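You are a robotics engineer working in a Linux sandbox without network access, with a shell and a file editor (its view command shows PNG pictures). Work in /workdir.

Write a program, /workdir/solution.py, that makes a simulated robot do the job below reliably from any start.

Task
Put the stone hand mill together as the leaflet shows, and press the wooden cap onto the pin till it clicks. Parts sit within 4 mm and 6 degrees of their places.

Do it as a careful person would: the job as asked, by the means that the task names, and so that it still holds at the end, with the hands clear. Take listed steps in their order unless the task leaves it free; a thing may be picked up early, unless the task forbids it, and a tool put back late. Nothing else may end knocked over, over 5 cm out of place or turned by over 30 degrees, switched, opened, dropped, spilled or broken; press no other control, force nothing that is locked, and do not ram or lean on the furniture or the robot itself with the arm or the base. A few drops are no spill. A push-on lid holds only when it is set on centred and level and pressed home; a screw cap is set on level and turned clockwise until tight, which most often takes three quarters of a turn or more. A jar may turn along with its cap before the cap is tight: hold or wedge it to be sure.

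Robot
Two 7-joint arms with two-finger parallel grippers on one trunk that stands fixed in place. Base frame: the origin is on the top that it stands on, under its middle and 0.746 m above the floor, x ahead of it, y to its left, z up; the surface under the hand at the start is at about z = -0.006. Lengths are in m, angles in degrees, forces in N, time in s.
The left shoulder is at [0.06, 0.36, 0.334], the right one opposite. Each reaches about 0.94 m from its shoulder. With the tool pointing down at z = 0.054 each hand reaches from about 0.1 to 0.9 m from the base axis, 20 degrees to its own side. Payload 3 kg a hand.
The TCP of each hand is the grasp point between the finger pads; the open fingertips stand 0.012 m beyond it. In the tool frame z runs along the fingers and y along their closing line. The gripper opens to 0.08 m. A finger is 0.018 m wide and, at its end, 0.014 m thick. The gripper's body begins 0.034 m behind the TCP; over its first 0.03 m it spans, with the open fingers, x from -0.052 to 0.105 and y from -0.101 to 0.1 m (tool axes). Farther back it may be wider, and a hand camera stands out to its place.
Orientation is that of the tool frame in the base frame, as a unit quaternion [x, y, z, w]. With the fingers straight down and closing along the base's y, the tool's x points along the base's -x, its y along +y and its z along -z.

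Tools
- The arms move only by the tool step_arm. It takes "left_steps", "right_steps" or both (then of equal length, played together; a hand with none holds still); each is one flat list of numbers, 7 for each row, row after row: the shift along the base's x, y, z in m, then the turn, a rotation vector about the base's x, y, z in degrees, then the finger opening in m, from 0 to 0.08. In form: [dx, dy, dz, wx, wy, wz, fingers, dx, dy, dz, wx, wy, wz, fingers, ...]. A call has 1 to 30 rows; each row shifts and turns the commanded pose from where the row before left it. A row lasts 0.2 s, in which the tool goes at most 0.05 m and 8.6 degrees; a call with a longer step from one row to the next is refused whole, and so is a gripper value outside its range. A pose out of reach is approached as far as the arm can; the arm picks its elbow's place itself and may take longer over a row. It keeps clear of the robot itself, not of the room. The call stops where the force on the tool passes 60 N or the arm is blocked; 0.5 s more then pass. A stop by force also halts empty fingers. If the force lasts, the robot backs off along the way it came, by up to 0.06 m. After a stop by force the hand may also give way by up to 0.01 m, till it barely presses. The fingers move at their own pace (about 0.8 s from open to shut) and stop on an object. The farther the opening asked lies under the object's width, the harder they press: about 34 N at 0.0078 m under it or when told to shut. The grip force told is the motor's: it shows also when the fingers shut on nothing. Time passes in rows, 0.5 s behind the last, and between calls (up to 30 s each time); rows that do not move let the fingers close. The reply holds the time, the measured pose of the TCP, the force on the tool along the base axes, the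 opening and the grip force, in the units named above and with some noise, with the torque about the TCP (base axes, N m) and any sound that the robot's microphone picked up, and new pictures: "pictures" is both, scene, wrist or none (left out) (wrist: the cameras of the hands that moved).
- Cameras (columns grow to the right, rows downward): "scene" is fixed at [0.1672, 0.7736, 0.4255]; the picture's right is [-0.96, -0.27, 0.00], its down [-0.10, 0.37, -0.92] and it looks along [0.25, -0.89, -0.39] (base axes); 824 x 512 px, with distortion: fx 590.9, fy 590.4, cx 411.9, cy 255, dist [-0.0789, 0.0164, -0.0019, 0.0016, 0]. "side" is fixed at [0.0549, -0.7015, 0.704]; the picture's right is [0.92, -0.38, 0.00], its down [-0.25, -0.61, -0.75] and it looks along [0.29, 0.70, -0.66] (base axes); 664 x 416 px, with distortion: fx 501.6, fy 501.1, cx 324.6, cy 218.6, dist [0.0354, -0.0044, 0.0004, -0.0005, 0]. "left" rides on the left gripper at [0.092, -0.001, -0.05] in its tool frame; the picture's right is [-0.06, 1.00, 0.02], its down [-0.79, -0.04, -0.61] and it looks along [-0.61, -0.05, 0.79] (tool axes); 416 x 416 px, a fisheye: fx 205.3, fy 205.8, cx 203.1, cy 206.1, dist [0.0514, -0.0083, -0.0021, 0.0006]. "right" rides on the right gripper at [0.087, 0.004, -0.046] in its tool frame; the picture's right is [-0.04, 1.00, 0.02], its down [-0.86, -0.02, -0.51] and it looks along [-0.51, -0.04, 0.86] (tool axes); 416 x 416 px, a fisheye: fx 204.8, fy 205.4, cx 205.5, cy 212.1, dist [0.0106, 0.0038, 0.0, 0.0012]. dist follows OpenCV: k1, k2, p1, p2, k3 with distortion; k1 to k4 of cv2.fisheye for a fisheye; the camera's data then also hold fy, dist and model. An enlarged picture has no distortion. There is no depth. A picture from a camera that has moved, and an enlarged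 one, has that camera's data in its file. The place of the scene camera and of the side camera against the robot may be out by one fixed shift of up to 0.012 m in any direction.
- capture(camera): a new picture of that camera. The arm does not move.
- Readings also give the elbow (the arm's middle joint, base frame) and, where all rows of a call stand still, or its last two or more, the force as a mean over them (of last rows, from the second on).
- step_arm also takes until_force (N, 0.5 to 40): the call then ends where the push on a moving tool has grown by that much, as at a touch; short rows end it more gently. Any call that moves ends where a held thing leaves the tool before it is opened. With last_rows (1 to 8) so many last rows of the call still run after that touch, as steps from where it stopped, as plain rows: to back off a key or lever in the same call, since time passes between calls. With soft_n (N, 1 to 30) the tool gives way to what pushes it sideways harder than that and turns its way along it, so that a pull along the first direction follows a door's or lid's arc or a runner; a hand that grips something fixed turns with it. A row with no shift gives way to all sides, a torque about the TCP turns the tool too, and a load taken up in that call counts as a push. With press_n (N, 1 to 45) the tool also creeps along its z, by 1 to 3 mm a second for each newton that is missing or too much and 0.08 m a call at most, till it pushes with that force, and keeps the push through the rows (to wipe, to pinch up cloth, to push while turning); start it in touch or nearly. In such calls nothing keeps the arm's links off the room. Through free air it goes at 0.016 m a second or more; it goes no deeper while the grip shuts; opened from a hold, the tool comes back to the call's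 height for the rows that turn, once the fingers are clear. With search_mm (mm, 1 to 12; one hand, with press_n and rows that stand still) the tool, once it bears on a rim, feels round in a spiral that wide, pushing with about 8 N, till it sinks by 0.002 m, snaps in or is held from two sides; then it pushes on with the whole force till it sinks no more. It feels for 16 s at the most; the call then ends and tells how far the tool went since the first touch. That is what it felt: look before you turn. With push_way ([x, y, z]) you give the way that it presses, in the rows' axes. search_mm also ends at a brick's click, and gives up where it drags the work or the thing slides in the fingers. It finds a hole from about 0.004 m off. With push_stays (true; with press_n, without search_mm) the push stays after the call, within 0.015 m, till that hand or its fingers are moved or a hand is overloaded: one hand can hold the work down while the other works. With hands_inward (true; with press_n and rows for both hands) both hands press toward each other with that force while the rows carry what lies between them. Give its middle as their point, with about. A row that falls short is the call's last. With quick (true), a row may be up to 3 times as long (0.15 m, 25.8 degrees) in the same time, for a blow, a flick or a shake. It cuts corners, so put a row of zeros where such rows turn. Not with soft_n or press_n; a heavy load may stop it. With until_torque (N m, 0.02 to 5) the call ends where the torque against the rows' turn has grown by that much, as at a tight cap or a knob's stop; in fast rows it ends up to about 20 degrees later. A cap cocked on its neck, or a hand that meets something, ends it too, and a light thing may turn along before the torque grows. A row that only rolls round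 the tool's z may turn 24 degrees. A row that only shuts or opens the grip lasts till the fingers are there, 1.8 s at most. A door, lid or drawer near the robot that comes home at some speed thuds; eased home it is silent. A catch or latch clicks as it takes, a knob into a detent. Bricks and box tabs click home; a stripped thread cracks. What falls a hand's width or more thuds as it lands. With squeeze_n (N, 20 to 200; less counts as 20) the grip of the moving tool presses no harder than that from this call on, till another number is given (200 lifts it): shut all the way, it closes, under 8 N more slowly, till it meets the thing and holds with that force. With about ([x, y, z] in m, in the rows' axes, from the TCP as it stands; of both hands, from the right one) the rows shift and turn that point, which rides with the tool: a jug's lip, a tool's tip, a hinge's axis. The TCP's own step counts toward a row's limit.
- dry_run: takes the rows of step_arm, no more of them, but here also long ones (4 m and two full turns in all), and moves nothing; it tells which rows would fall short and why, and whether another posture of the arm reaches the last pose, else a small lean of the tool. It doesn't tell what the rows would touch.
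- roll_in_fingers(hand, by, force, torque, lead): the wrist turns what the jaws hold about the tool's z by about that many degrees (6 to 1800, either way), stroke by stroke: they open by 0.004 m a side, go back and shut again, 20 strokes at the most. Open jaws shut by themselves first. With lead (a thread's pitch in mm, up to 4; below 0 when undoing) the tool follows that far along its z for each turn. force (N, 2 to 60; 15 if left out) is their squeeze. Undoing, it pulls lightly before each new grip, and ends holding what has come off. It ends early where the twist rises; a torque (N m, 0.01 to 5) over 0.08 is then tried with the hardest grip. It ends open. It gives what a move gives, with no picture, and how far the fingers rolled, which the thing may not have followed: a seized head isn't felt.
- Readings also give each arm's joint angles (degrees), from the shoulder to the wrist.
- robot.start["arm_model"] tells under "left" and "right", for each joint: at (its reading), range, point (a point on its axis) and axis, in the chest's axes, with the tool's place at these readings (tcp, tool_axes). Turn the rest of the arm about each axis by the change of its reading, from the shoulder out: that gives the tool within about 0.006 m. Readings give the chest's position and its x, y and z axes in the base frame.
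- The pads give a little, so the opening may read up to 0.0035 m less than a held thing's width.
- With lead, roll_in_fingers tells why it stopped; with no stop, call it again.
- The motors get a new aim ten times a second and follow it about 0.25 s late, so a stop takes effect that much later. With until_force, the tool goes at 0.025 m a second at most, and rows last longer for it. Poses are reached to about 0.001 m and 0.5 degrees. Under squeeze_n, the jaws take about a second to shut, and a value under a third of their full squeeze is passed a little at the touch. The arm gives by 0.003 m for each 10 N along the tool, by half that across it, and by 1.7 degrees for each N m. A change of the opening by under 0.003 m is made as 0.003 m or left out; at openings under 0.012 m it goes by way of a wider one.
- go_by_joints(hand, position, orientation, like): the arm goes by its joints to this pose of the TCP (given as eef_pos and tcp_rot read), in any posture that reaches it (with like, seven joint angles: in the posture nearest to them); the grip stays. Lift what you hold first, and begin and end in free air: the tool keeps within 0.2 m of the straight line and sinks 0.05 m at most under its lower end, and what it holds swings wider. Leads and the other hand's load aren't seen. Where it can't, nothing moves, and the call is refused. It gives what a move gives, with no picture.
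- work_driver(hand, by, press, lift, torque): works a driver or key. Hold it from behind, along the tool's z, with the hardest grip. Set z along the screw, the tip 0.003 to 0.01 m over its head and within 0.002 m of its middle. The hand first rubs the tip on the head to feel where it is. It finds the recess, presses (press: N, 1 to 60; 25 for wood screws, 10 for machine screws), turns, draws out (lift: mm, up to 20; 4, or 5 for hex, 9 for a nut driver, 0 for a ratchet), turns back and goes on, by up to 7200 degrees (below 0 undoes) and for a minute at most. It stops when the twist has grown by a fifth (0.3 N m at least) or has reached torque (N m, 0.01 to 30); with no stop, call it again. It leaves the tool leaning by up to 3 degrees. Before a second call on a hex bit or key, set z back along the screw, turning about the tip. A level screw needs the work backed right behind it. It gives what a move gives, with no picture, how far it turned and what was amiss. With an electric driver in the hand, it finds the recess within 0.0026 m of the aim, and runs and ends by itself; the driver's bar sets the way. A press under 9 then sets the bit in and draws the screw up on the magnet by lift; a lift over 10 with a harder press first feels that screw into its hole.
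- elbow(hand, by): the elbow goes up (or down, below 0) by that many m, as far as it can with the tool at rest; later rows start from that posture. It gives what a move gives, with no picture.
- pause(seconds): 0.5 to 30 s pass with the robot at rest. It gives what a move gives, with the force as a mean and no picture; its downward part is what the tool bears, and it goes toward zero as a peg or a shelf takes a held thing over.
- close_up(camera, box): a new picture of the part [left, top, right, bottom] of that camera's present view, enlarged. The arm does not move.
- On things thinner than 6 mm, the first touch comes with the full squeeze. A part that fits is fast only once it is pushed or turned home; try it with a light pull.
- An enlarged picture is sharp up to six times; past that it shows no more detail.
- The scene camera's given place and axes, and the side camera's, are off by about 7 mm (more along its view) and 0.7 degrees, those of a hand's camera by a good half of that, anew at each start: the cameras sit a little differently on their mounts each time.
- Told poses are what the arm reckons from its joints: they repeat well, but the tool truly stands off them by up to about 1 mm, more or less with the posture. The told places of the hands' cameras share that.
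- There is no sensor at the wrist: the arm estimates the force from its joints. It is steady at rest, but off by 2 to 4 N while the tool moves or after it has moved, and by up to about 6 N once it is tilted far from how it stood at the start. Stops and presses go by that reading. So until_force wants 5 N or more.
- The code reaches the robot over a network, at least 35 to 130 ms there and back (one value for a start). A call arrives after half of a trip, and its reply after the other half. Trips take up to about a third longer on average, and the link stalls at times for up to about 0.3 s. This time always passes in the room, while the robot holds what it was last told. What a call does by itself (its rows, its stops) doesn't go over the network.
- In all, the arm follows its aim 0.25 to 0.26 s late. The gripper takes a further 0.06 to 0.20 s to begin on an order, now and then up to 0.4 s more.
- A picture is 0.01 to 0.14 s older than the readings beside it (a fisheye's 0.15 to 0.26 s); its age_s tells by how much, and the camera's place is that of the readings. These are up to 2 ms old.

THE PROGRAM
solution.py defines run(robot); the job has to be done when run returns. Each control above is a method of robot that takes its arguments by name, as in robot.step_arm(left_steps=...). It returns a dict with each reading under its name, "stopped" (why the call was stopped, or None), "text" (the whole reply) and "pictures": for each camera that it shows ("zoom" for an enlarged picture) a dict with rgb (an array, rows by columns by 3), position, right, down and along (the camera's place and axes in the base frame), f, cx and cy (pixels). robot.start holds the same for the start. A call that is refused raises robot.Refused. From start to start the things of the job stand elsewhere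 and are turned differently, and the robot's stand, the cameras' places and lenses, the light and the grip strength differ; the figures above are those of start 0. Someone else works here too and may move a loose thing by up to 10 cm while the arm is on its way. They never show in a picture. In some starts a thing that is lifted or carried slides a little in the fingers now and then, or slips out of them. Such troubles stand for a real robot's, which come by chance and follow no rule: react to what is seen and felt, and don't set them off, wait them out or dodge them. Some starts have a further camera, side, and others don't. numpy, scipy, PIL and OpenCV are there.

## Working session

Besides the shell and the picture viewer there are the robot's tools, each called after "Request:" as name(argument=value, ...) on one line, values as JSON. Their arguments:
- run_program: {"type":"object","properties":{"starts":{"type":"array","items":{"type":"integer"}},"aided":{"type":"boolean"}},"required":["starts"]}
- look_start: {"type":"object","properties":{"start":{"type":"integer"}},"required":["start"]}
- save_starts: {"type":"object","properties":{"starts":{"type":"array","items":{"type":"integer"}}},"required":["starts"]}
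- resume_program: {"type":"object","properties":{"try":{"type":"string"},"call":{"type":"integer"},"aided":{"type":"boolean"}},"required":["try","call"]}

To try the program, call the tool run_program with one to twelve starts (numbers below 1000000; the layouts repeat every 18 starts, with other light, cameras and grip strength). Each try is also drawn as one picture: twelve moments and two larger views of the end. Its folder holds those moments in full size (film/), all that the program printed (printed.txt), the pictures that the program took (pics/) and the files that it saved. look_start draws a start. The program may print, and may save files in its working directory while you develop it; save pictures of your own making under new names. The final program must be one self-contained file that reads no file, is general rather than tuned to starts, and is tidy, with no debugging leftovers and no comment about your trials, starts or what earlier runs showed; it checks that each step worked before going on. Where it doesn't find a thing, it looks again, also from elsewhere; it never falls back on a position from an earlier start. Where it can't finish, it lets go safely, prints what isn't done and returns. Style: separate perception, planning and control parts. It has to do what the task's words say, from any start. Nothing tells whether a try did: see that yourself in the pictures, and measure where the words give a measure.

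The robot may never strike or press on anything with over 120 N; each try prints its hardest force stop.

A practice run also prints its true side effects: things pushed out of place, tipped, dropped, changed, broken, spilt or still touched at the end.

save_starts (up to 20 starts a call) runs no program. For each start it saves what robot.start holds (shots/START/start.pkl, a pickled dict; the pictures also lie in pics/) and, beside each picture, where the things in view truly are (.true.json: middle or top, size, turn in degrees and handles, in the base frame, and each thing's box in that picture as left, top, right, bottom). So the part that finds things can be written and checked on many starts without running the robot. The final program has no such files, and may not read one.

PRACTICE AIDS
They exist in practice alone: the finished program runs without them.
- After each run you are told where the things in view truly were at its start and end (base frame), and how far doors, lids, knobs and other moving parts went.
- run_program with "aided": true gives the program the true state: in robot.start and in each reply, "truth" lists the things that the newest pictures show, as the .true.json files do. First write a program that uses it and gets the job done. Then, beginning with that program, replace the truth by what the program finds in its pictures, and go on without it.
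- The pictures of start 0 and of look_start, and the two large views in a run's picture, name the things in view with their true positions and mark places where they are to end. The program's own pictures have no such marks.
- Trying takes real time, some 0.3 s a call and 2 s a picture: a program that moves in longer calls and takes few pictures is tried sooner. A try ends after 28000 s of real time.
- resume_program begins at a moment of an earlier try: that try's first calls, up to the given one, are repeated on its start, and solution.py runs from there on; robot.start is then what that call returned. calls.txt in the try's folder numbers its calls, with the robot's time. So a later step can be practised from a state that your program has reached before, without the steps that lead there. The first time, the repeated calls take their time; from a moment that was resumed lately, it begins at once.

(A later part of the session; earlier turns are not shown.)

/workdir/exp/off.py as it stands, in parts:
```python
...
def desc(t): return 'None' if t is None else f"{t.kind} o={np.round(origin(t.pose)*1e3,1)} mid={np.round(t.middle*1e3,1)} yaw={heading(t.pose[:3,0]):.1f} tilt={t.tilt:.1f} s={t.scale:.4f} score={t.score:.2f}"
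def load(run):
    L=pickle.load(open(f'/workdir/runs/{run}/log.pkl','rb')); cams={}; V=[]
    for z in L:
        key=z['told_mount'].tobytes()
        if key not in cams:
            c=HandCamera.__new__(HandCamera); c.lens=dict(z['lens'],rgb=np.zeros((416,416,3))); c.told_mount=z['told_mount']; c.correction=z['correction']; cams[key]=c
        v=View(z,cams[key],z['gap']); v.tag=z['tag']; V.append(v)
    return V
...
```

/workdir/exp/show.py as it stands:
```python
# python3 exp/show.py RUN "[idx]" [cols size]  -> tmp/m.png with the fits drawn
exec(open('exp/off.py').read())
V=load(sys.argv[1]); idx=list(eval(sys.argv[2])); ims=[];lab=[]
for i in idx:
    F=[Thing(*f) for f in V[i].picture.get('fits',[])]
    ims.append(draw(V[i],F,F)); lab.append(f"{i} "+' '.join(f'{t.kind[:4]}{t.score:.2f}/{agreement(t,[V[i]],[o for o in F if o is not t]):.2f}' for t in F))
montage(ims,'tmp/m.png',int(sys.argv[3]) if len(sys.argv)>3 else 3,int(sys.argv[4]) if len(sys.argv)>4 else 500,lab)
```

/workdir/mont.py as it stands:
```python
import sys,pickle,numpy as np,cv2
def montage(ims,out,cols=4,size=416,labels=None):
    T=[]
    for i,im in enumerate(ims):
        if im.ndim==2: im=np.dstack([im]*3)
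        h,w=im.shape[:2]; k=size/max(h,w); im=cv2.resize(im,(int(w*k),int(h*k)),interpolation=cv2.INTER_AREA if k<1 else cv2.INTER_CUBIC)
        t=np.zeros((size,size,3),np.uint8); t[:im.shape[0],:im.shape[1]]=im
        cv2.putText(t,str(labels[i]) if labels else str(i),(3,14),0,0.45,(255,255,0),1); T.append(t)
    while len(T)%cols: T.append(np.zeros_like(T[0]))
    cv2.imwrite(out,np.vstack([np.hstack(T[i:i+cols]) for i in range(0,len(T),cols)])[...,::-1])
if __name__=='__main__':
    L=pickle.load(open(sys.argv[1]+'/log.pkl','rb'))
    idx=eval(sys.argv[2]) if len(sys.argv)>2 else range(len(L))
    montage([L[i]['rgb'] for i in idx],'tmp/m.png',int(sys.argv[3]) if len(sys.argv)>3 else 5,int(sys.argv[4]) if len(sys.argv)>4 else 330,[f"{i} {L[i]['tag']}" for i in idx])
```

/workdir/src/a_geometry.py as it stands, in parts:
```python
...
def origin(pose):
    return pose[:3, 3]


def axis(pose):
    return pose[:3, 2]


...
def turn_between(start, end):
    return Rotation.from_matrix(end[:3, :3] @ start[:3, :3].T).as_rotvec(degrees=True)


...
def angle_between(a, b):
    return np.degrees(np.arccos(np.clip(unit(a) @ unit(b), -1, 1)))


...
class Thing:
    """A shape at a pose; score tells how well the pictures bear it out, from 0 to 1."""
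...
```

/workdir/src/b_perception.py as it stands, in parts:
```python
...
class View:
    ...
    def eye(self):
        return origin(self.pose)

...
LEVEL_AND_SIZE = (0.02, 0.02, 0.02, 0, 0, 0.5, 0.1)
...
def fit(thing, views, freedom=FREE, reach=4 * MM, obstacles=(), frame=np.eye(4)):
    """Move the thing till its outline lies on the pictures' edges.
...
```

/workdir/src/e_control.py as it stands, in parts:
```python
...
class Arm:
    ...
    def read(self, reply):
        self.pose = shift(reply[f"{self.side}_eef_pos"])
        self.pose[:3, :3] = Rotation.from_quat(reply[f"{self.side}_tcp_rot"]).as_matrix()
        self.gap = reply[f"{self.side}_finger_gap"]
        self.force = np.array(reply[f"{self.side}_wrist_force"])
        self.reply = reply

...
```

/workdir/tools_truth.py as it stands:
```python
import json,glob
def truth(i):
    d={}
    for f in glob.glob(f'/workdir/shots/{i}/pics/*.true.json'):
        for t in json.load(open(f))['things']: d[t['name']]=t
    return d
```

```bash
cd /workdir; cp -r src tmp/src_015; grep -A200 'advance cap' runs/015_start18/trace.txt | cut -c1-260; echo; grep -v dry runs/015_start19/trace.txt | grep -A8 'search cap' | cut -c1-220;  grep -A200 'advance cap' runs/015_start19/trace.txt | cut -c1-220; echo; grep -A200 'advance pin' runs/015_start20/trace.txt | cut -c1-220
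```

```text
[340s c225 p65] > advance cap
[340s c226 p65]   workable Plan(right cost 0.8 grip 0.6 lean 1 -> cap([263.2  -5.3  93.1] y60 t0.0 q0.85)) 0.5s
[340s c226 p65] > pick right cap([ 423.5 -250.8    3.9] y1 t4.2 q0.85)
[352s c229 p66]   track cap([ 425.1 -251.1    3.9] y-0 t4.2 q0.80) 0.1s
[352s c230 p66]     r  ask [ 1.6 -0.4  0.1] err [-0.7  0.6 -0.4] z 39.0 F [-0.8  0.4  1.5] gap 38.1 
[357s c231 p66]     r {'until_force': 8} ask [  0.2  -0.2 -29.4] err [0.1 0.  0.8] z 10.7 F [1.  0.3 1.4] gap 38.1 
[357s c232 p67]   track cap([ 425.7 -250.7    3.9] y12 t4.2 q0.86) 0.1s
[358s c233 p67]     r  ask [0. 0. 0.] err [-0.   0.2  0.6] z 10.8 F [1.  0.3 1.7] gap 24.0 
[360s c234 p67]     r  ask [ 0.  0. 30.] err [-0.   0.   0.5] z 40.9 F [0.1 0.7 0.8] gap 24.0 
[360s c235 p68]   find_held cap([ 426.5 -250.6   33.4] y12 t0.6 q0.98) 0.1s
[360s c235 p68] > insert right cap([263.2  -5.3  93.1] y60 t0.0 q0.85)
[364s c237 p68]     r  ask [-152.6  255.5   83.7] err [-0.1 -0.3 -0.4] z 123.8 F [-0.3  0.5  2.6] gap 24.0 
[364s c237 p68] > sight right cap
[364s c238 p69]   track pin([264.6  -4.7  59.4] y48 t1.9 q0.97) 0.2s
[364s c239 p70]   find_held cap([273.1   4.7 116.8] y60 t0.3 q0.93) 0.1s
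[366s c240 p70]     r  ask [ -9.4 -10.4 -11.9] err [ 0.1 -0.4  0.1] z 112.3 F [-1.1 -0.9  1.2] gap 24.0 
[368s c241 p70]     r {'until_force': 8} ask [-0.   0.1 -9.9] err [-0.2 -0.4  0.5] z 102.9 F [-0.7  1.   2.1] gap 24.0 
[368s c241 p70] > release right
[369s c242 p70]     r  ask [0. 0. 0.] err [-0.1 -0.2  0.2] z 102.8 F [-0.6  1.   2.1] gap 34.0 
[372s c244 p70] > review
[382s c253 p73]   refine base([263.4  -5.7  21.7] y-0 t0.0 q0.70) 1.8s
[382s c253 p73]   refine cap([263.3  -5.1  93.8] y60 t1.4 q0.63) 1.0s
[382s c253 p73]   refine bridge([262.8  -6.4  73. ] y-119 t5.1 q0.62) 1.2s
[382s c253 p73]   refine stone([262.5  -5.2  59.3] y60 t0.5 q0.67) 3.0s
[382s c253 p73] > press_cap
[395s c257 p73]     r {'until_force': 8} ask [  0.   -0.  -17.1] err [ 0.1  0.6 13.1] z 117.8 F [-0.5 -0.4  2.5] gap 0.0 heard: snap stopped in row 6 (right hand): the force on the tool changed by as much as was asked; the commanded pose now lies on the row's 
[398s c258 p73]     r {'press_n': 45} ask [0. 0. 0.] err [ 2.2  0.8 -1.2] z 116.6 F [-5.  -4.  45.4] gap 0.0 
[399s c259 p73]     r  ask [ 0.  0. 30.] err [ -1.9  -1.7 -14.3] z 132.3 F [-0.1  0.5  0.9] gap 0.0 
[399s c259 p73] > review
[410s c268 p76]   refine base([263.4  -5.5  21.7] y-0 t0.0 q0.75) 1.9s
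[410s c268 p76]   refine cap([263.1  -5.6  92.9] y60 t1.5 q0.63) 1.0s
[410s c268 p76]   refine bridge([263.4  -6.   73.1] y-120 t4.5 q0.62) 1.2s
[410s c268 p76]   refine stone([262.6  -5.3  59.5] y60 t0.4 q0.69) 2.9s
[410s c268 p76] > advance handle
[422s c271 p76]     dry: left hand would fall short: row 12, 16 (row 12: the arm would meet the other arm; short by 0.021 m and 1.0 degrees; another posture of the arm reaches the last pose)
[422s c272 p76]     dry: left hand would fall short: row 12 (row 12: the arm would meet the other arm; short by 0.018 m and 1.0 degrees; another posture of the arm reaches the last pose)
[422s c273 p76]     dry: left hand would fall short: row 12 (row 12: the arm would meet the other arm; short by 0.018 m and 2.0 degrees; another posture of the arm reaches the last pose)
[422s c274 p76]     dry: left hand would fall short: row 12, 16 (row 12: the arm would meet the other arm; short by 0.021 m and 1.0 degrees; another posture of the arm reaches the last pose)
[422s c275 p76]     dry: left hand would fall short: row 12 (row 12: the arm would meet the other arm; short by 0.017 m and 1.0 degrees; another posture of the arm reaches the last pose)
[422s c276 p76]     dry: left hand would fall short: row 13 (row 13: the arm would meet the other arm; short by 0.019 m and 2.0 degrees; another posture of the arm reaches the last pose)
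[422s c277 p76]     dry: left hand would fall short: row 12 (row 12: the arm would meet the other arm; short by 0.016 m and 2.0 degrees; another posture of the arm reaches the last pose)
[422s c278 p76]     dry: left hand would fall short: row 12 (row 12: the arm would meet the other arm; short by 0.02 m and 1.0 degrees; another posture of the arm reaches the last pose)
[424s c280 p76]     l  ask [-0.   0.  -0.5] err [ 0.1 -0.3  1.3] z 585.2 F [ 0.3  0.1 -0.3] gap 80.0 
[424s c281 p76]     dry: right hand would fall short: row 11, 12, 13, 14, 15, 16, 17 (row 11: the arm would meet the robot's body; short by 0.014 m and 0.0 degrees; another posture of the arm reaches the last pose)
[426s c283 p76]     r  ask [ 0.   0.1 -0.1] err [-0.1 -0.2  0.2] z 584.1 F [0.5 0.6 1. ] gap 79.7 
[426s c284 p76]     dry: left hand would fall short: row 13 (row 13: the arm would meet the other arm; short by 0.018 m and 2.0 degrees; another posture of the arm reaches the last pose)
[426s c285 p76]     dry: left hand would fall short: row 12 (row 12: the arm would meet the other arm; short by 0.017 m and 1.0 degrees; another posture of the arm reaches the last pose)
[426s c286 p76]     dry: left hand would fall short: row 13 (row 13: the arm would meet the other arm; short by 0.018 m and 2.0 degrees; another posture of the arm reaches the last pose)
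[426s c286 p76]   workable None 1.6s
[431s c288 p76]     l  ask [-0.   0.1 -0.5] err [ 0.3 -0.5  0.1] z 584.0 F [ 0.3  0.3 -0.3] gap 80.0 
[431s c289 p76]     dry: right hand would fall short: row 12, 13, 14 (row 12: the arm would meet the robot's body; short by 0.035 m and 1.0 degrees; another posture of the arm reaches the last pose)
[431s c290 p76]     dry: right hand would fall short: row 12, 13, 14 (row 12: the arm would meet the robot's body; short by 0.034 m and 1.0 degrees; another posture of the arm reaches the last pose)
[431s c291 p76]     dry: right hand would fall short: row 12, 13, 14 (row 12: the arm would meet the robot's body; short by 0.038 m and 1.0 degrees; another posture of the arm reaches the last pose)
[431s c292 p76]     dry: right hand would fall short: row 12, 13, 14 (row 12: the arm would meet the robot's body; short by 0.033 m and 1.0 degrees; another posture of the arm reaches the last pose)
[431s c293 p76]     dry: right hand would fall short: row 12, 13, 14 (row 12: the arm would meet the robot's body; short by 0.033 m and 1.0 degrees; another posture of the arm reaches the last pose)
[431s c294 p76]     dry: right hand would fall short: row 12, 13, 14 (row 12: the arm would meet the robot's body; short by 0.038 m and 1.0 degrees; another posture of the arm reaches the last pose)
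[431s c295 p76]     dry: right hand would fall short: row 12, 13, 14 (row 12: the arm would meet the robot's body; short by 0.038 m and 2.0 degrees; another posture of the arm reaches the last pose)
[431s c296 p76]     dry: right hand would fall short: row 12, 13, 14 (row 12: the arm would meet the robot's body; short by 0.033 m and 1.0 degrees; another posture of the arm reaches the last pose)
[431s c297 p76]   workable Plan(right cost 2.9 grip 0.0 lean 22 -> handle([ 380.  -450.4   38.4] y-0 t0.0 q0.79)) 5.9s
[431s c297 p76] > pick right handle([ 267.1 -361.6   38.2] y-0 t0.5 q0.79)
[439s c300 p77]   track handle([ 267.6 -361.5   38.2] y-6 t0.5 q0.79) 0.2s
[440s c301 p77]     r  ask [ 0.5 -0.1 -0.2] err [0.1 0.  0.1] z 110.3 F [ 0.  -1.2  1.4] gap 38.2 
[447s c302 p77]     r {'until_force': 8} ask [ -0.   -0.  -47.5] err [ 0.2  0.3 -0. ] z 62.7 F [-0.1  0.8  2.5] gap 38.2 
[447s c303 p78]   track handle([ 267.1 -362.1   38.2] y-10 t0.5 q0.69) 0.2s
[448s c304 p78]     r  ask [0. 0. 0.] err [ 0.2  0.2 -0. ] z 62.7 F [-0.1  0.7  2.6] gap 25.0 
[450s c305 p78]     r  ask [ 0.  0. 30.] err [-0.4  0.2 -0.9] z 91.8 F [-0.8  0.5 -0.3] gap 25.0 
[450s c306 p79]   find_held handle([ 266.1 -360.7   68.1] y-10 t1.1 q0.77) 0.1s
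[450s c306 p79] > set_down right handle([ 380.  -450.4   38.4] y-0 t0.0 q0.79)
[454s c308 p79]     r  ask [113.8 -89.7 -10.4] err [ 0.2  0.5 -0.2] z 81.7 F [0.  1.  1.3] gap 25.0 
[454s c309 p80]   find_held handle([ 380.2 -449.9   58.4] y-0 t0.1 q0.78) 0.1s
[455s c310 p80]     r  ask [-0.1 -0.2 -7.9] err [-0.   0.  -0.1] z 73.9 F [-0.5 -0.4  1.9] gap 25.0 
[457s c311 p80]     r {'until_force': 6} ask [  0.  -0. -12.] err [ 0.1 -0.3  0.4] z 62.4 F [-1.2 -0.4  4.3] gap 25.0 
[457s c311 p80] > release right
[458s c312 p80]     r  ask [0. 0. 0.] err [-0.2 -0.1  0.1] z 62.2 F [-1.1  0.6  1.9] gap 35.0 
[461s c314 p80] > locate handle
[467s c320 p82]   identify handle([ 379.8 -451.5   39.2] y-0 t0.2 q0.81) 1.4s
[467s c320 p82] > advance handle
[467s c321 p82]   workable Plan(right cost 0.0 grip 0.0 lean 0 -> handle([220.1  19.2  96.3] y75 t0.4 q0.81)) 0.3s
[467s c321 p82] > pick right handle([ 379.8 -451.5   39.2] y-0 t0.2 q0.81)
[473s c324 p83]   track handle([ 379.7 -451.1   39.2] y-1 t0.2 q0.72) 0.2s
[474s c325 p83]     r  ask [-0.2  0.4  0.3] err [-0.7 -0.3 -0.6] z 108.0 F [0.6 0.3 1.8] gap 38.6 
[480s c326 p83]     r {'until_force': 8} ask [  0.2   0.1 -44.5] err [-0.4  0.3 -0.5] z 63.3 F [-0.1 -0.2  2.3] gap 38.6 
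[480s c327 p84]   track handle([ 380.9 -451.5   39.2] y-1 t0.2 q0.53) 0.2s
[481s c328 p84]     r  ask [0. 0. 0.] err [-0.1  0.3 -0.3] z 63.4 F [ 0.  -0.1  2.3] gap 25.0 
[483s c329 p84]     r  ask [ 0.  0. 30.] err [ 0.1 -0.1 -0.1] z 93.5 F [0.3 0.5 0.3] gap 25.0 
[483s c330 p85]   find_held handle([ 381.6 -451.3   68.5] y-1 t0.3 q0.68) 0.1s
[483s c330 p85] > insert right handle([220.1  19.2  95.8] y75 t0.4 q0.81)
[490s c332 p85]     r  ask [-152.7  481.7   73.8] err [-0.1  0.5  0.3] z 167.7 F [ 0.9 -0.1  1.1] gap 24.9 
[490s c333 p85]     r  ask [ 0.  -0.2 -7.9] err [ 0.2 -0.6  0. ] z 159.6 F [-0.3  0.   1.2] gap 24.9 
[490s c333 p85] > sight right handle
[490s c334 p86]   track stone([262.5  -4.6  59.5] y60 t0.4 q0.69) 0.4s
[490s c335 p87]   find_held handle([227.2  31.2 135.2] y75 t0.3 q0.65) 0.1s
[492s c336 p87]     r  ask [ -6.8 -11.5 -12.5] err [-0.2 -0.2 -0.4] z 146.7 F [-0.5  0.5  1.5] gap 24.9 
[496s c337 p87]     r {'until_force': 8} ask [  0.1   0.1 -26.2] err [0.2 0.6 1.6] z 122.3 F [-0.9 -1.5  3.4] gap 24.9 
[496s c337 p87] > release right
[497s c338 p87]     r  ask [0. 0. 0.] err [-0.2  0.5 -0.2] z 121.1 F [-0.3 -0.6  1.6] gap 34.9 
[502s c340 p87] > review
[512s c349 p90]   refine base([263.5  -5.4  21.7] y-0 t0.0 q0.71) 1.8s
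[512s c349 p90]   refine handle([219.5  19.1  97.8] y75 t0.6 q0.82) 1.2s
[512s c349 p90]   refine cap([263.5  -5.1  92.6] y60 t2.9 q0.66) 1.0s
[512s c349 p90]   refine bridge([263.6  -5.7  72.7] y-120 t4.9 q0.58) 1.2s
[512s c349 p90]   refine stone([262.8  -5.4  59.1] y60 t0.2 q0.65) 3.1s

[170s c128 p35] > search cap
[170s c128 p35]   candidates cap([ 351.  -187.8   20.3] y180 t180.0 q0.64) cap([ 189.  -253.8   10.4] y0 t0.0 q0.63) cap([357.  100.2  62.1] y0 t0.0 q0.53) 3.4s
[194s c139 p38]   identify cap([ 349.6 -186.6   16.1] y147 t68.6 q0.64) 6.3s
[194s c139 p38] > search pin
[194s c139 p38]   candidates pin([ 351.  -100.8   42. ] y0 t0.0 q0.51) pin([327.   94.2  58.2] y180 t90.0 q0.44) pin([ 426.  -208.8   32.1] y0 t0.0 q0.43) 6.8s
[216s c148 p41]   identify pin([352.4 -98.7  42.5] y0 t0.4 q0.86) 2.9s
[216s c148 p41] > advance pin
[216s c149 p41]   workable Plan(right cost 0.0 grip 0.0 lean 0 -> pin([354.2  96.1  66.4] y15 t0.0 q0.86)) 0.3s
[216s c149 p41] > pick right pin([352.4 -98.7  42.5] y0 t0.4 q0.86)
[356s c238 p66] > advance cap
[369s c241 p66]   workable Plan(left cost 12.6 grip 1.7 lean 22 -> cap([353.8  97.1 100.6] y75 t0.0 q0.64)) 0.6s
[369s c241 p66] > pick left cap([ 349.6 -186.6   16.1] y147 t68.6 q0.64)
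[375s c244 p67]   track cap([ 349.1 -189.8   16.1] y138 t68.6 q0.47) 0.1s
[381s c246 p67]     l {'until_force': 8} ask [ -0.1   0.1 -30.4] err [ 0.6 -0.2  0.4] z 25.8 F [0.9 1.4 0.3] gap 38.0 
[381s c247 p68]   track cap([ 349.7 -189.8   16.1] y166 t68.6 q0.63) 0.1s
[382s c248 p68]     l  ask [0. 0. 0.] err [ 0.3 -0.2  0.4] z 25.9 F [0.5 0.9 0.4] gap 32.3 
[384s c249 p68]     l  ask [ 0.  0. 30.] err [-0.9 -0.5  0.1] z 55.8 F [ 0.2  0.4 -1.8] gap 32.3 
[384s c250 p69]   find_held cap([ 355.4 -187.    53.3] y165 t44.8 q0.54) 0.8s
[384s c250 p69] > insert left cap([353.8  97.1 100.6] y75 t0.0 q0.64)
[390s c252 p69]     l  ask [ -9.8 300.5  73.8] err [0.8 0.9 5. ] z 134.5 F [ 1.6  0.1 13.1] gap 32.0 
[390s c252 p69] !! the left arm cannot get to its work

[205s c134 p40] > advance pin
[205s c135 p40]   workable Plan(right cost 0.0 grip 0.0 lean 0 -> pin([312.4  54.7  64.6] y30 t0.0 q0.87)) 0.3s
[205s c135 p40] > pick right pin([ 342.3 -152.    39.7] y0 t0.7 q0.87)
[212s c138 p41]   track pin([ 342.2 -151.6   39.7] y23 t0.7 q0.80) 0.2s
[215s c139 p41]     r  ask [-0.   0.3  0.1] err [ 0.1 -0.5 -0.4] z 98.7 F [0.2 0.6 2.9] gap 23.0 
[222s c140 p41]     r {'until_force': 8} ask [ -0.    0.2 -44.1] err [-0.5 -0.1 -0.4] z 54.5 F [0.6 0.9 0.4] gap 23.0 
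[222s c141 p42]   track pin([ 342.  -151.5   39.7] y35 t0.7 q0.72) 0.2s
[223s c142 p42]     r  ask [0. 0. 0.] err [-0.5 -0.1 -0.2] z 54.5 F [0.5 0.8 0.4] gap 10.6 
[224s c143 p42]     r  ask [ 0.  0. 30.] err [ 0.3 -0.2 -0.3] z 84.3 F [1.7 0.  1. ] gap 10.6 
[224s c144 p43]   find_held pin([ 341.2 -152.7   70.6] y35 t0.6 q0.78) 0.1s
[224s c144 p43] > insert right pin([312.4  54.7  64.1] y30 t0.0 q0.87)
[229s c146 p43]     r  ask [-18.2 218.3  34.2] err [ 0.3 -0.  -0.3] z 118.4 F [-0.3 -1.2  2.5] gap 10.6 
[229s c146 p43] > sight right pin
[229s c147 p44]   track base([314.4  57.8  23.5] y-0 t0.0 q0.49) 0.2s
[229s c148 p45]   find_held pin([323.3  65.8 104.9] y30 t0.3 q0.71) 0.1s
[230s c149 p45]     r  ask [ -8.4  -8.  -11.8] err [-0.2  0.1 -0.3] z 106.5 F [-0.5 -3.3  1.5] gap 10.6 
[231s c150 p45]     r {'until_force': 8} ask [  0.1  -0.1 -28.4] err [ 0.1 -0.7 27. ] z 105.3 F [-1.7 -2.9  2.8] gap 10.6 stopped in row 4 (right hand): the force on the tool changed by as much as was asked; the commande
[232s c151 p45]     r  ask [0.  0.  6.5] err [-0.1 -0.1 -0.5] z 111.3 F [-0.3 -1.7  0.6] gap 10.6 
[233s c153 p45]     r  ask [10.1 11.7  7.2] err [ 0.9 -0.1 -0.1] z 118.7 F [0.1 0.4 1.2] gap 10.6 
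[233s c153 p45] > sight right pin
[233s c154 p46]   track base([315.3  57.8  23.5] y-0 t0.0 q0.54) 0.1s
[233s c155 p47]   find_held pin([325.4  69.1 105.1] y30 t0.4 q0.72) 0.1s
[235s c156 p47]     r  ask [ -9.6 -11.  -12. ] err [0.1 0.1 0. ] z 106.8 F [-1.6 -0.1 -1.5] gap 10.6 
[236s c157 p47]     r {'until_force': 8} ask [ -0.   -0.  -28.5] err [ 0.5  0.9 28.1] z 106.4 F [-0.7 -0.3  0.4] gap 10.6 stopped in row 4 (right hand): the force on the tool changed by as much as was asked; the commande
[237s c158 p47]     r  ask [0.  0.  5.4] err [-1.  -0.9 -0.4] z 111.4 F [-1.1 -0.3  0.1] gap 10.6 
[238s c160 p47]     r  ask [10.  10.5  7.1] err [ 0.  -0.8  0.5] z 119.3 F [-1.2 -0.9 -0.1] gap 10.6 
[238s c160 p47] > sight right pin
[238s c161 p48]   track base([314.3  57.9  23.5] y-0 t0.0 q0.52) 0.1s
[238s c162 p49]   find_held pin([325.6  68.2 105.7] y30 t0.4 q0.71) 0.1s
[240s c163 p49]     r  ask [-11.1 -10.6 -12.2] err [-0.1  0.3  0.3] z 107.1 F [-0.7 -1.3  1.5] gap 10.6 
[241s c164 p49]     r {'until_force': 8} ask [  0.1  -0.1 -28.6] err [-0.3 -0.9 26.8] z 105.1 F [-1.7 -1.6  2.3] gap 10.6 stopped in row 4 (right hand): the force on the tool changed by as much as was asked; the commande
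[242s c165 p49]     r  ask [0.  0.  6.7] err [0.  0.1 0. ] z 111.8 F [-1.6 -0.6  1.4] gap 10.6 
[242s c165 p49] !! the pin does not go into its place
```

```bash
cd /workdir && grep -v dry runs/015_start19/trace.txt | head -12 | cut -c1-200; grep measure_base runs/015_start20/trace.txt; python3 exp/show.py 015_start20 "[3,5,44,46]" 4 400; cp tmp/m.png tmp/m2.png; python3 exp/show.py 015_start19 "[9,10,11,12,36,37]" 3 500
```

```text
[4s c4 p-1] > take_stock
[4s c4 p-1] > find_base left
[13s c12 p1]   candidates base([354.   97.2  27.8] y0 t0.0 q0.56) 0.7s
[13s c12 p1]   candidates leaflet([486.  127.2 132.4] y-2 t0.0 q0.44) 1.0s
[13s c12 p1] > calibrate left base([354.   97.2  27.8] y0 t0.0 q0.56)
[33s c30 p7]   candidates base([354.   94.2  27.2] y0 t0.0 q0.57) 0.5s
[33s c30 p7]   candidates leaflet([486.  130.2 131.7] y-2 t0.0 q0.45) 1.1s
[33s c30 p7]   measure_base base([354.2  96.1  28.3] y0 t0.0 q0.71) 1.7s
[33s c30 p7] > survey left
[52s c48 p13]   candidates board([324.  322.2   4.4] y3 t0.0 q0.46) 3.0s
[52s c48 p13]   candidates board([327.  328.2   4.6] y3 t0.0 q0.59) 1.4s
[52s c48 p13]   find_board board([327.  328.2   4.6] y3 t0.0 q0.59) 5.1s
[34s c30 p7]   measure_base base([312.4  54.7  23.5] y-0 t0.0 q0.73) 1.7s
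```

View /workdir/tmp/m2.png

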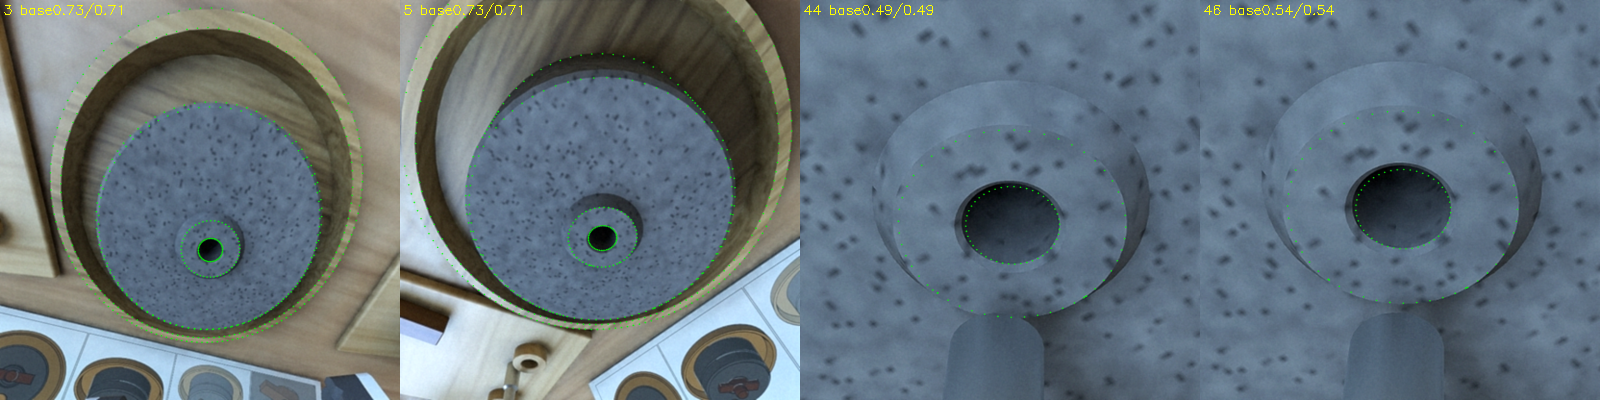

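```bash
cd /workdir && cat > exp/t3.py <<'EOF'
exec(open('exp/off.py').read())
for run in sys.argv[1:]:
    V=load(run); cams={}
    for v in V:
        if 'calibrate' in v.tag: cams.setdefault(id(v.camera),[]).append(v)
    b=[Thing(*f) for v in V for f in v.picture.get('fits',[]) if f[0]=='base'][0]
    print(run,desc(b))
    for vs in cams.values():
        c=vs[0].camera.correction
        print('  ',len(vs),np.round(origin(c)*1e3,1),np.round(turn_between(np.eye(4),c),2),desc(fit(b,vs,LEVEL_AND_SIZE,0.003)))
        print('      single:',[np.round((fit(b,[v],(0.02,0.02,0.02,0,0,0,0),0.003).middle-b.middle)*1e3,1).tolist() for v in vs])
        print('      tilt:',[round(angle_between(axis(v.tool),-Z)) for v in vs])
EOF
python3 exp/t3.py 013_start18 015_start18 015_start19 015_start20
```

```text
013_start18 base o=[261.6  -5.1  -6. ] mid=[261.6  -5.1  22.5] yaw=0.0 tilt=0.0 s=0.9822 score=0.73
   6 [2.4 0.2 6.9] [0.19 0.37 0.1 ] base o=[261.6  -5.1  -6. ] mid=[261.6  -5.1  22.5] yaw=0.1 tilt=0.0 s=0.9822 score=0.73
      single: [[0.1, 0.1, -0.0], [0.0, 0.0, 0.2], [-0.0, -0.1, 0.1], [-0.1, -0.0, -0.1], [-0.1, 0.0, 0.0], [0.0, -0.1, -0.3]]
      tilt: [0, 0, 28, 12, 0, 10]
   6 [0.  0.2 1.8] [-0.09 -0.38  0.54] base o=[261.6  -4.8  -6.9] mid=[261.6  -4.8  21.7] yaw=-0.0 tilt=0.0 s=0.9875 score=0.71
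      single: [[-0.1, 0.6, 0.2], [-0.4, 0.3, 0.3], [0.2, 0.2, 0.6], [-0.2, 0.7, 0.1], [0.2, 0.5, 0.1], [0.3, 0.2, -0.1]]
      tilt: [0, 0, 28, 12, 0, 10]
015_start18 base o=[261.3  -5.4  -6.8] mid=[261.3  -5.4  21.7] yaw=-0.1 tilt=0.0 s=0.9832 score=0.63
   6 [2.5 1.7 7.9] [ 0.77  0.48 -0.21] base o=[261.3  -5.4  -6.8] mid=[261.3  -5.4  21.7] yaw=-0.2 tilt=0.0 s=0.9832 score=0.63
      single: [[0.2, 0.1, -0.3], [-0.0, -0.1, 0.2], [-0.3, -0.5, 0.3], [-0.2, -0.1, -0.5], [0.1, 0.3, 0.3], [0.2, -0.2, 0.0]]
      tilt: [0, 0, 28, 12, 0, 10]
   6 [-0.3  0.6  2.1] [-0.04 -0.29  0.53] base o=[261.4  -4.8  -6.3] mid=[261.4  -4.8  22.2] yaw=-0.1 tilt=0.0 s=0.9831 score=0.67
      single: [[0.1, 0.6, 0.1], [-0.1, 0.8, 0.2], [0.1, 0.8, 0.4], [0.2, 0.8, 0.7], [-0.2, 0.3, 0.7], [0.4, 0.7, 0.9]]
      tilt: [0, 0, 28, 12, 0, 10]
015_start19 base o=[354.2  96.1  -0.6] mid=[354.2  96.1  28.3] yaw=0.1 tilt=0.0 s=0.9961 score=0.71
   6 [ 3.3 -1.   1.3] [-0.13 -0.51 -0.37] base o=[354.2  96.1  -0.6] mid=[354.2  96.1  28.3] yaw=0.1 tilt=0.0 s=0.9961 score=0.71
      single: [[0.0, 0.2, 0.2], [0.1, 0.2, 0.1], [-0.3, -0.1, -0.4], [-0.2, 0.0, 0.2], [-0.2, -0.1, -0.2], [0.2, -0.3, 0.2]]
      tilt: [0, 0, 28, 12, 0, 10]
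   6 [-0.6  2.4 -1.5] [-0.21 -0.47  0.  ] base o=[354.   97.4  -0.8] mid=[354.   97.4  28.2] yaw=0.1 tilt=0.0 s=1.0004 score=0.73
      single: [[-0.4, 1.0, 0.8], [-0.4, 1.0, -0.1], [-0.1, 1.3, 1.1], [-0.9, 1.2, 0.6], [0.2, 1.0, 0.7], [-0.1, 1.6, 0.6]]
      tilt: [0, 0, 20, 20, 0, 10]
015_start20 base o=[312.4  54.7  -7.7] mid=[312.4  54.7  23.5] yaw=-0.1 tilt=0.0 s=1.0745 score=0.73
   6 [-1.6 -2.   0.3] [ 0.12 -0.14  0.1 ] base o=[312.4  54.7  -7.7] mid=[312.4  54.7  23.5] yaw=-0.2 tilt=0.0 s=1.0745 score=0.73
      single: [[0.1, 0.1, 0.2], [0.4, -0.1, -0.2], [-0.1, -0.2, 0.1], [-0.3, 0.1, 0.1], [0.0, 0.0, -0.1], [-0.1, -0.0, 0.2]]
      tilt: [0, 0, 28, 12, 0, 10]
   6 [ 2.8 -0.2 -6. ] [-0.07  0.12  0.04] base o=[313.3  54.5  -7.2] mid=[313.3  54.5  24.1] yaw=-0.1 tilt=0.0 s=1.0800 score=0.67
      single: [[0.6, -0.6, 2.3], [0.7, -0.3, 1.5], [1.0, -0.1, 1.8], [0.3, -0.1, 1.7], [0.9, -0.8, 1.0], [1.3, 0.7, 2.4]]
      tilt: [0, 0, 20, 20, 0, 10]
```

View /workdir/tmp/m.png

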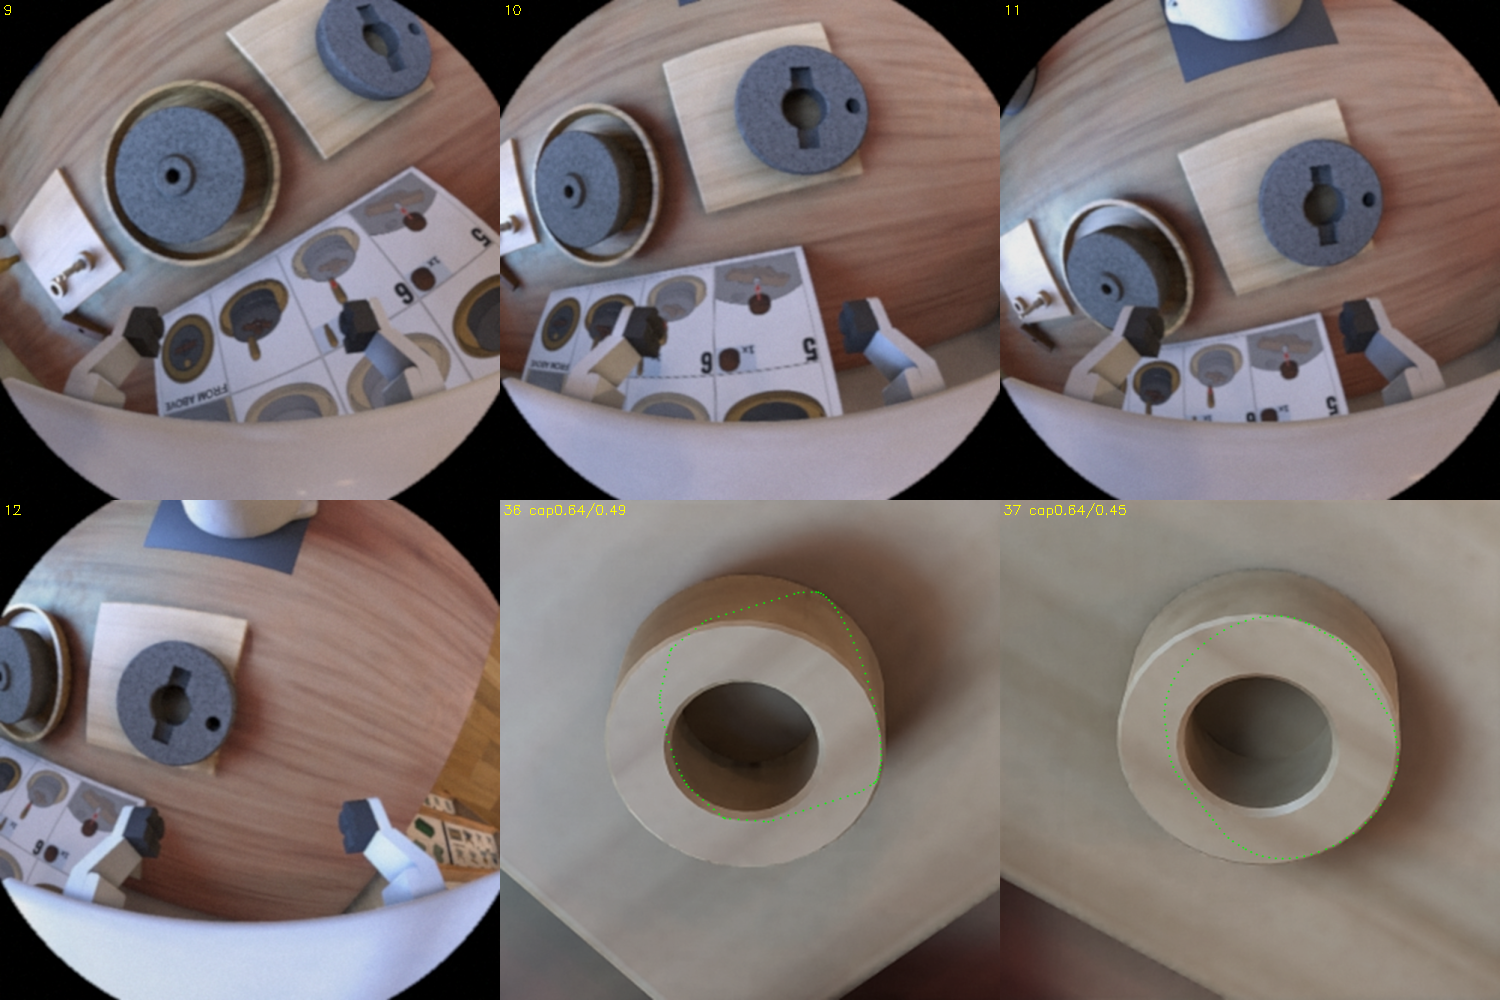

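```bash
cd /workdir && grep -h "stopped in" runs/*/printed.txt runs/*/trace.txt | sed 's/.*stopped in/stopped in/' | sort | uniq | awk '{print length, $0}' | sort -rn | head -3 | cut -c1-500; grep -h "c257\|c258" runs/015_start18/trace.txt; sed -n 257,258p runs/015_start18/calls.txt | cut -c1-600; grep -h dry runs/015_*/trace.txt | sed 's/.*(row [0-9]*: //; s/; short by.*degrees//' | cut -c1-110 | sort | uniq -c
```

```text
203 stopped in row 13 (right hand): the force on the tool changed by as much as was asked; the commanded pose now lies on the row's line, as far along as the tool got ['stops so far: 1, the hardest at 69 N']
202 stopped in row 9 (right hand): the force on the tool changed by as much as was asked; the commanded pose now lies on the row's line, as far along as the tool got ['stops so far: 1, the hardest at 69 N']
202 stopped in row 4 (right hand): the force on the tool changed by as much as was asked; the commanded pose now lies on the row's line, as far along as the tool got ['stops so far: 1, the hardest at 69 N']
[395s c257 p73]     r {'until_force': 8} ask [  0.   -0.  -17.1] err [ 0.1  0.6 13.1] z 117.8 F [-0.5 -0.4  2.5] gap 0.0 heard: snap stopped in row 6 (right hand): the force on the tool changed by as much as was asked; the commanded pose now lies on the row's line, as far along as the tool got
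[398s c258 p73]     r {'press_n': 45} ask [0. 0. 0.] err [ 2.2  0.8 -1.2] z 116.6 F [-5.  -4.  45.4] gap 0.0 
257 395.3 s step_arm
258 397.9 s step_arm
      1 joint 4, 7 at its end (1 is at the shoulder); another posture of the arm reaches the last pose)
     11 the arm would meet the other arm; another posture of the arm reaches the last pose)
     20 the arm would meet the robot's body; another posture of the arm reaches the last pose)
      1 the arm would meet the robot's body; no clear posture reaches the last pose from here; it does with
      1 the arm would meet the robot's body; no clear posture reaches the last pose from here; it does with the tool 
      2 the arm would meet the robot's body; no clear posture reaches the last pose from here; it does with the tool t
```

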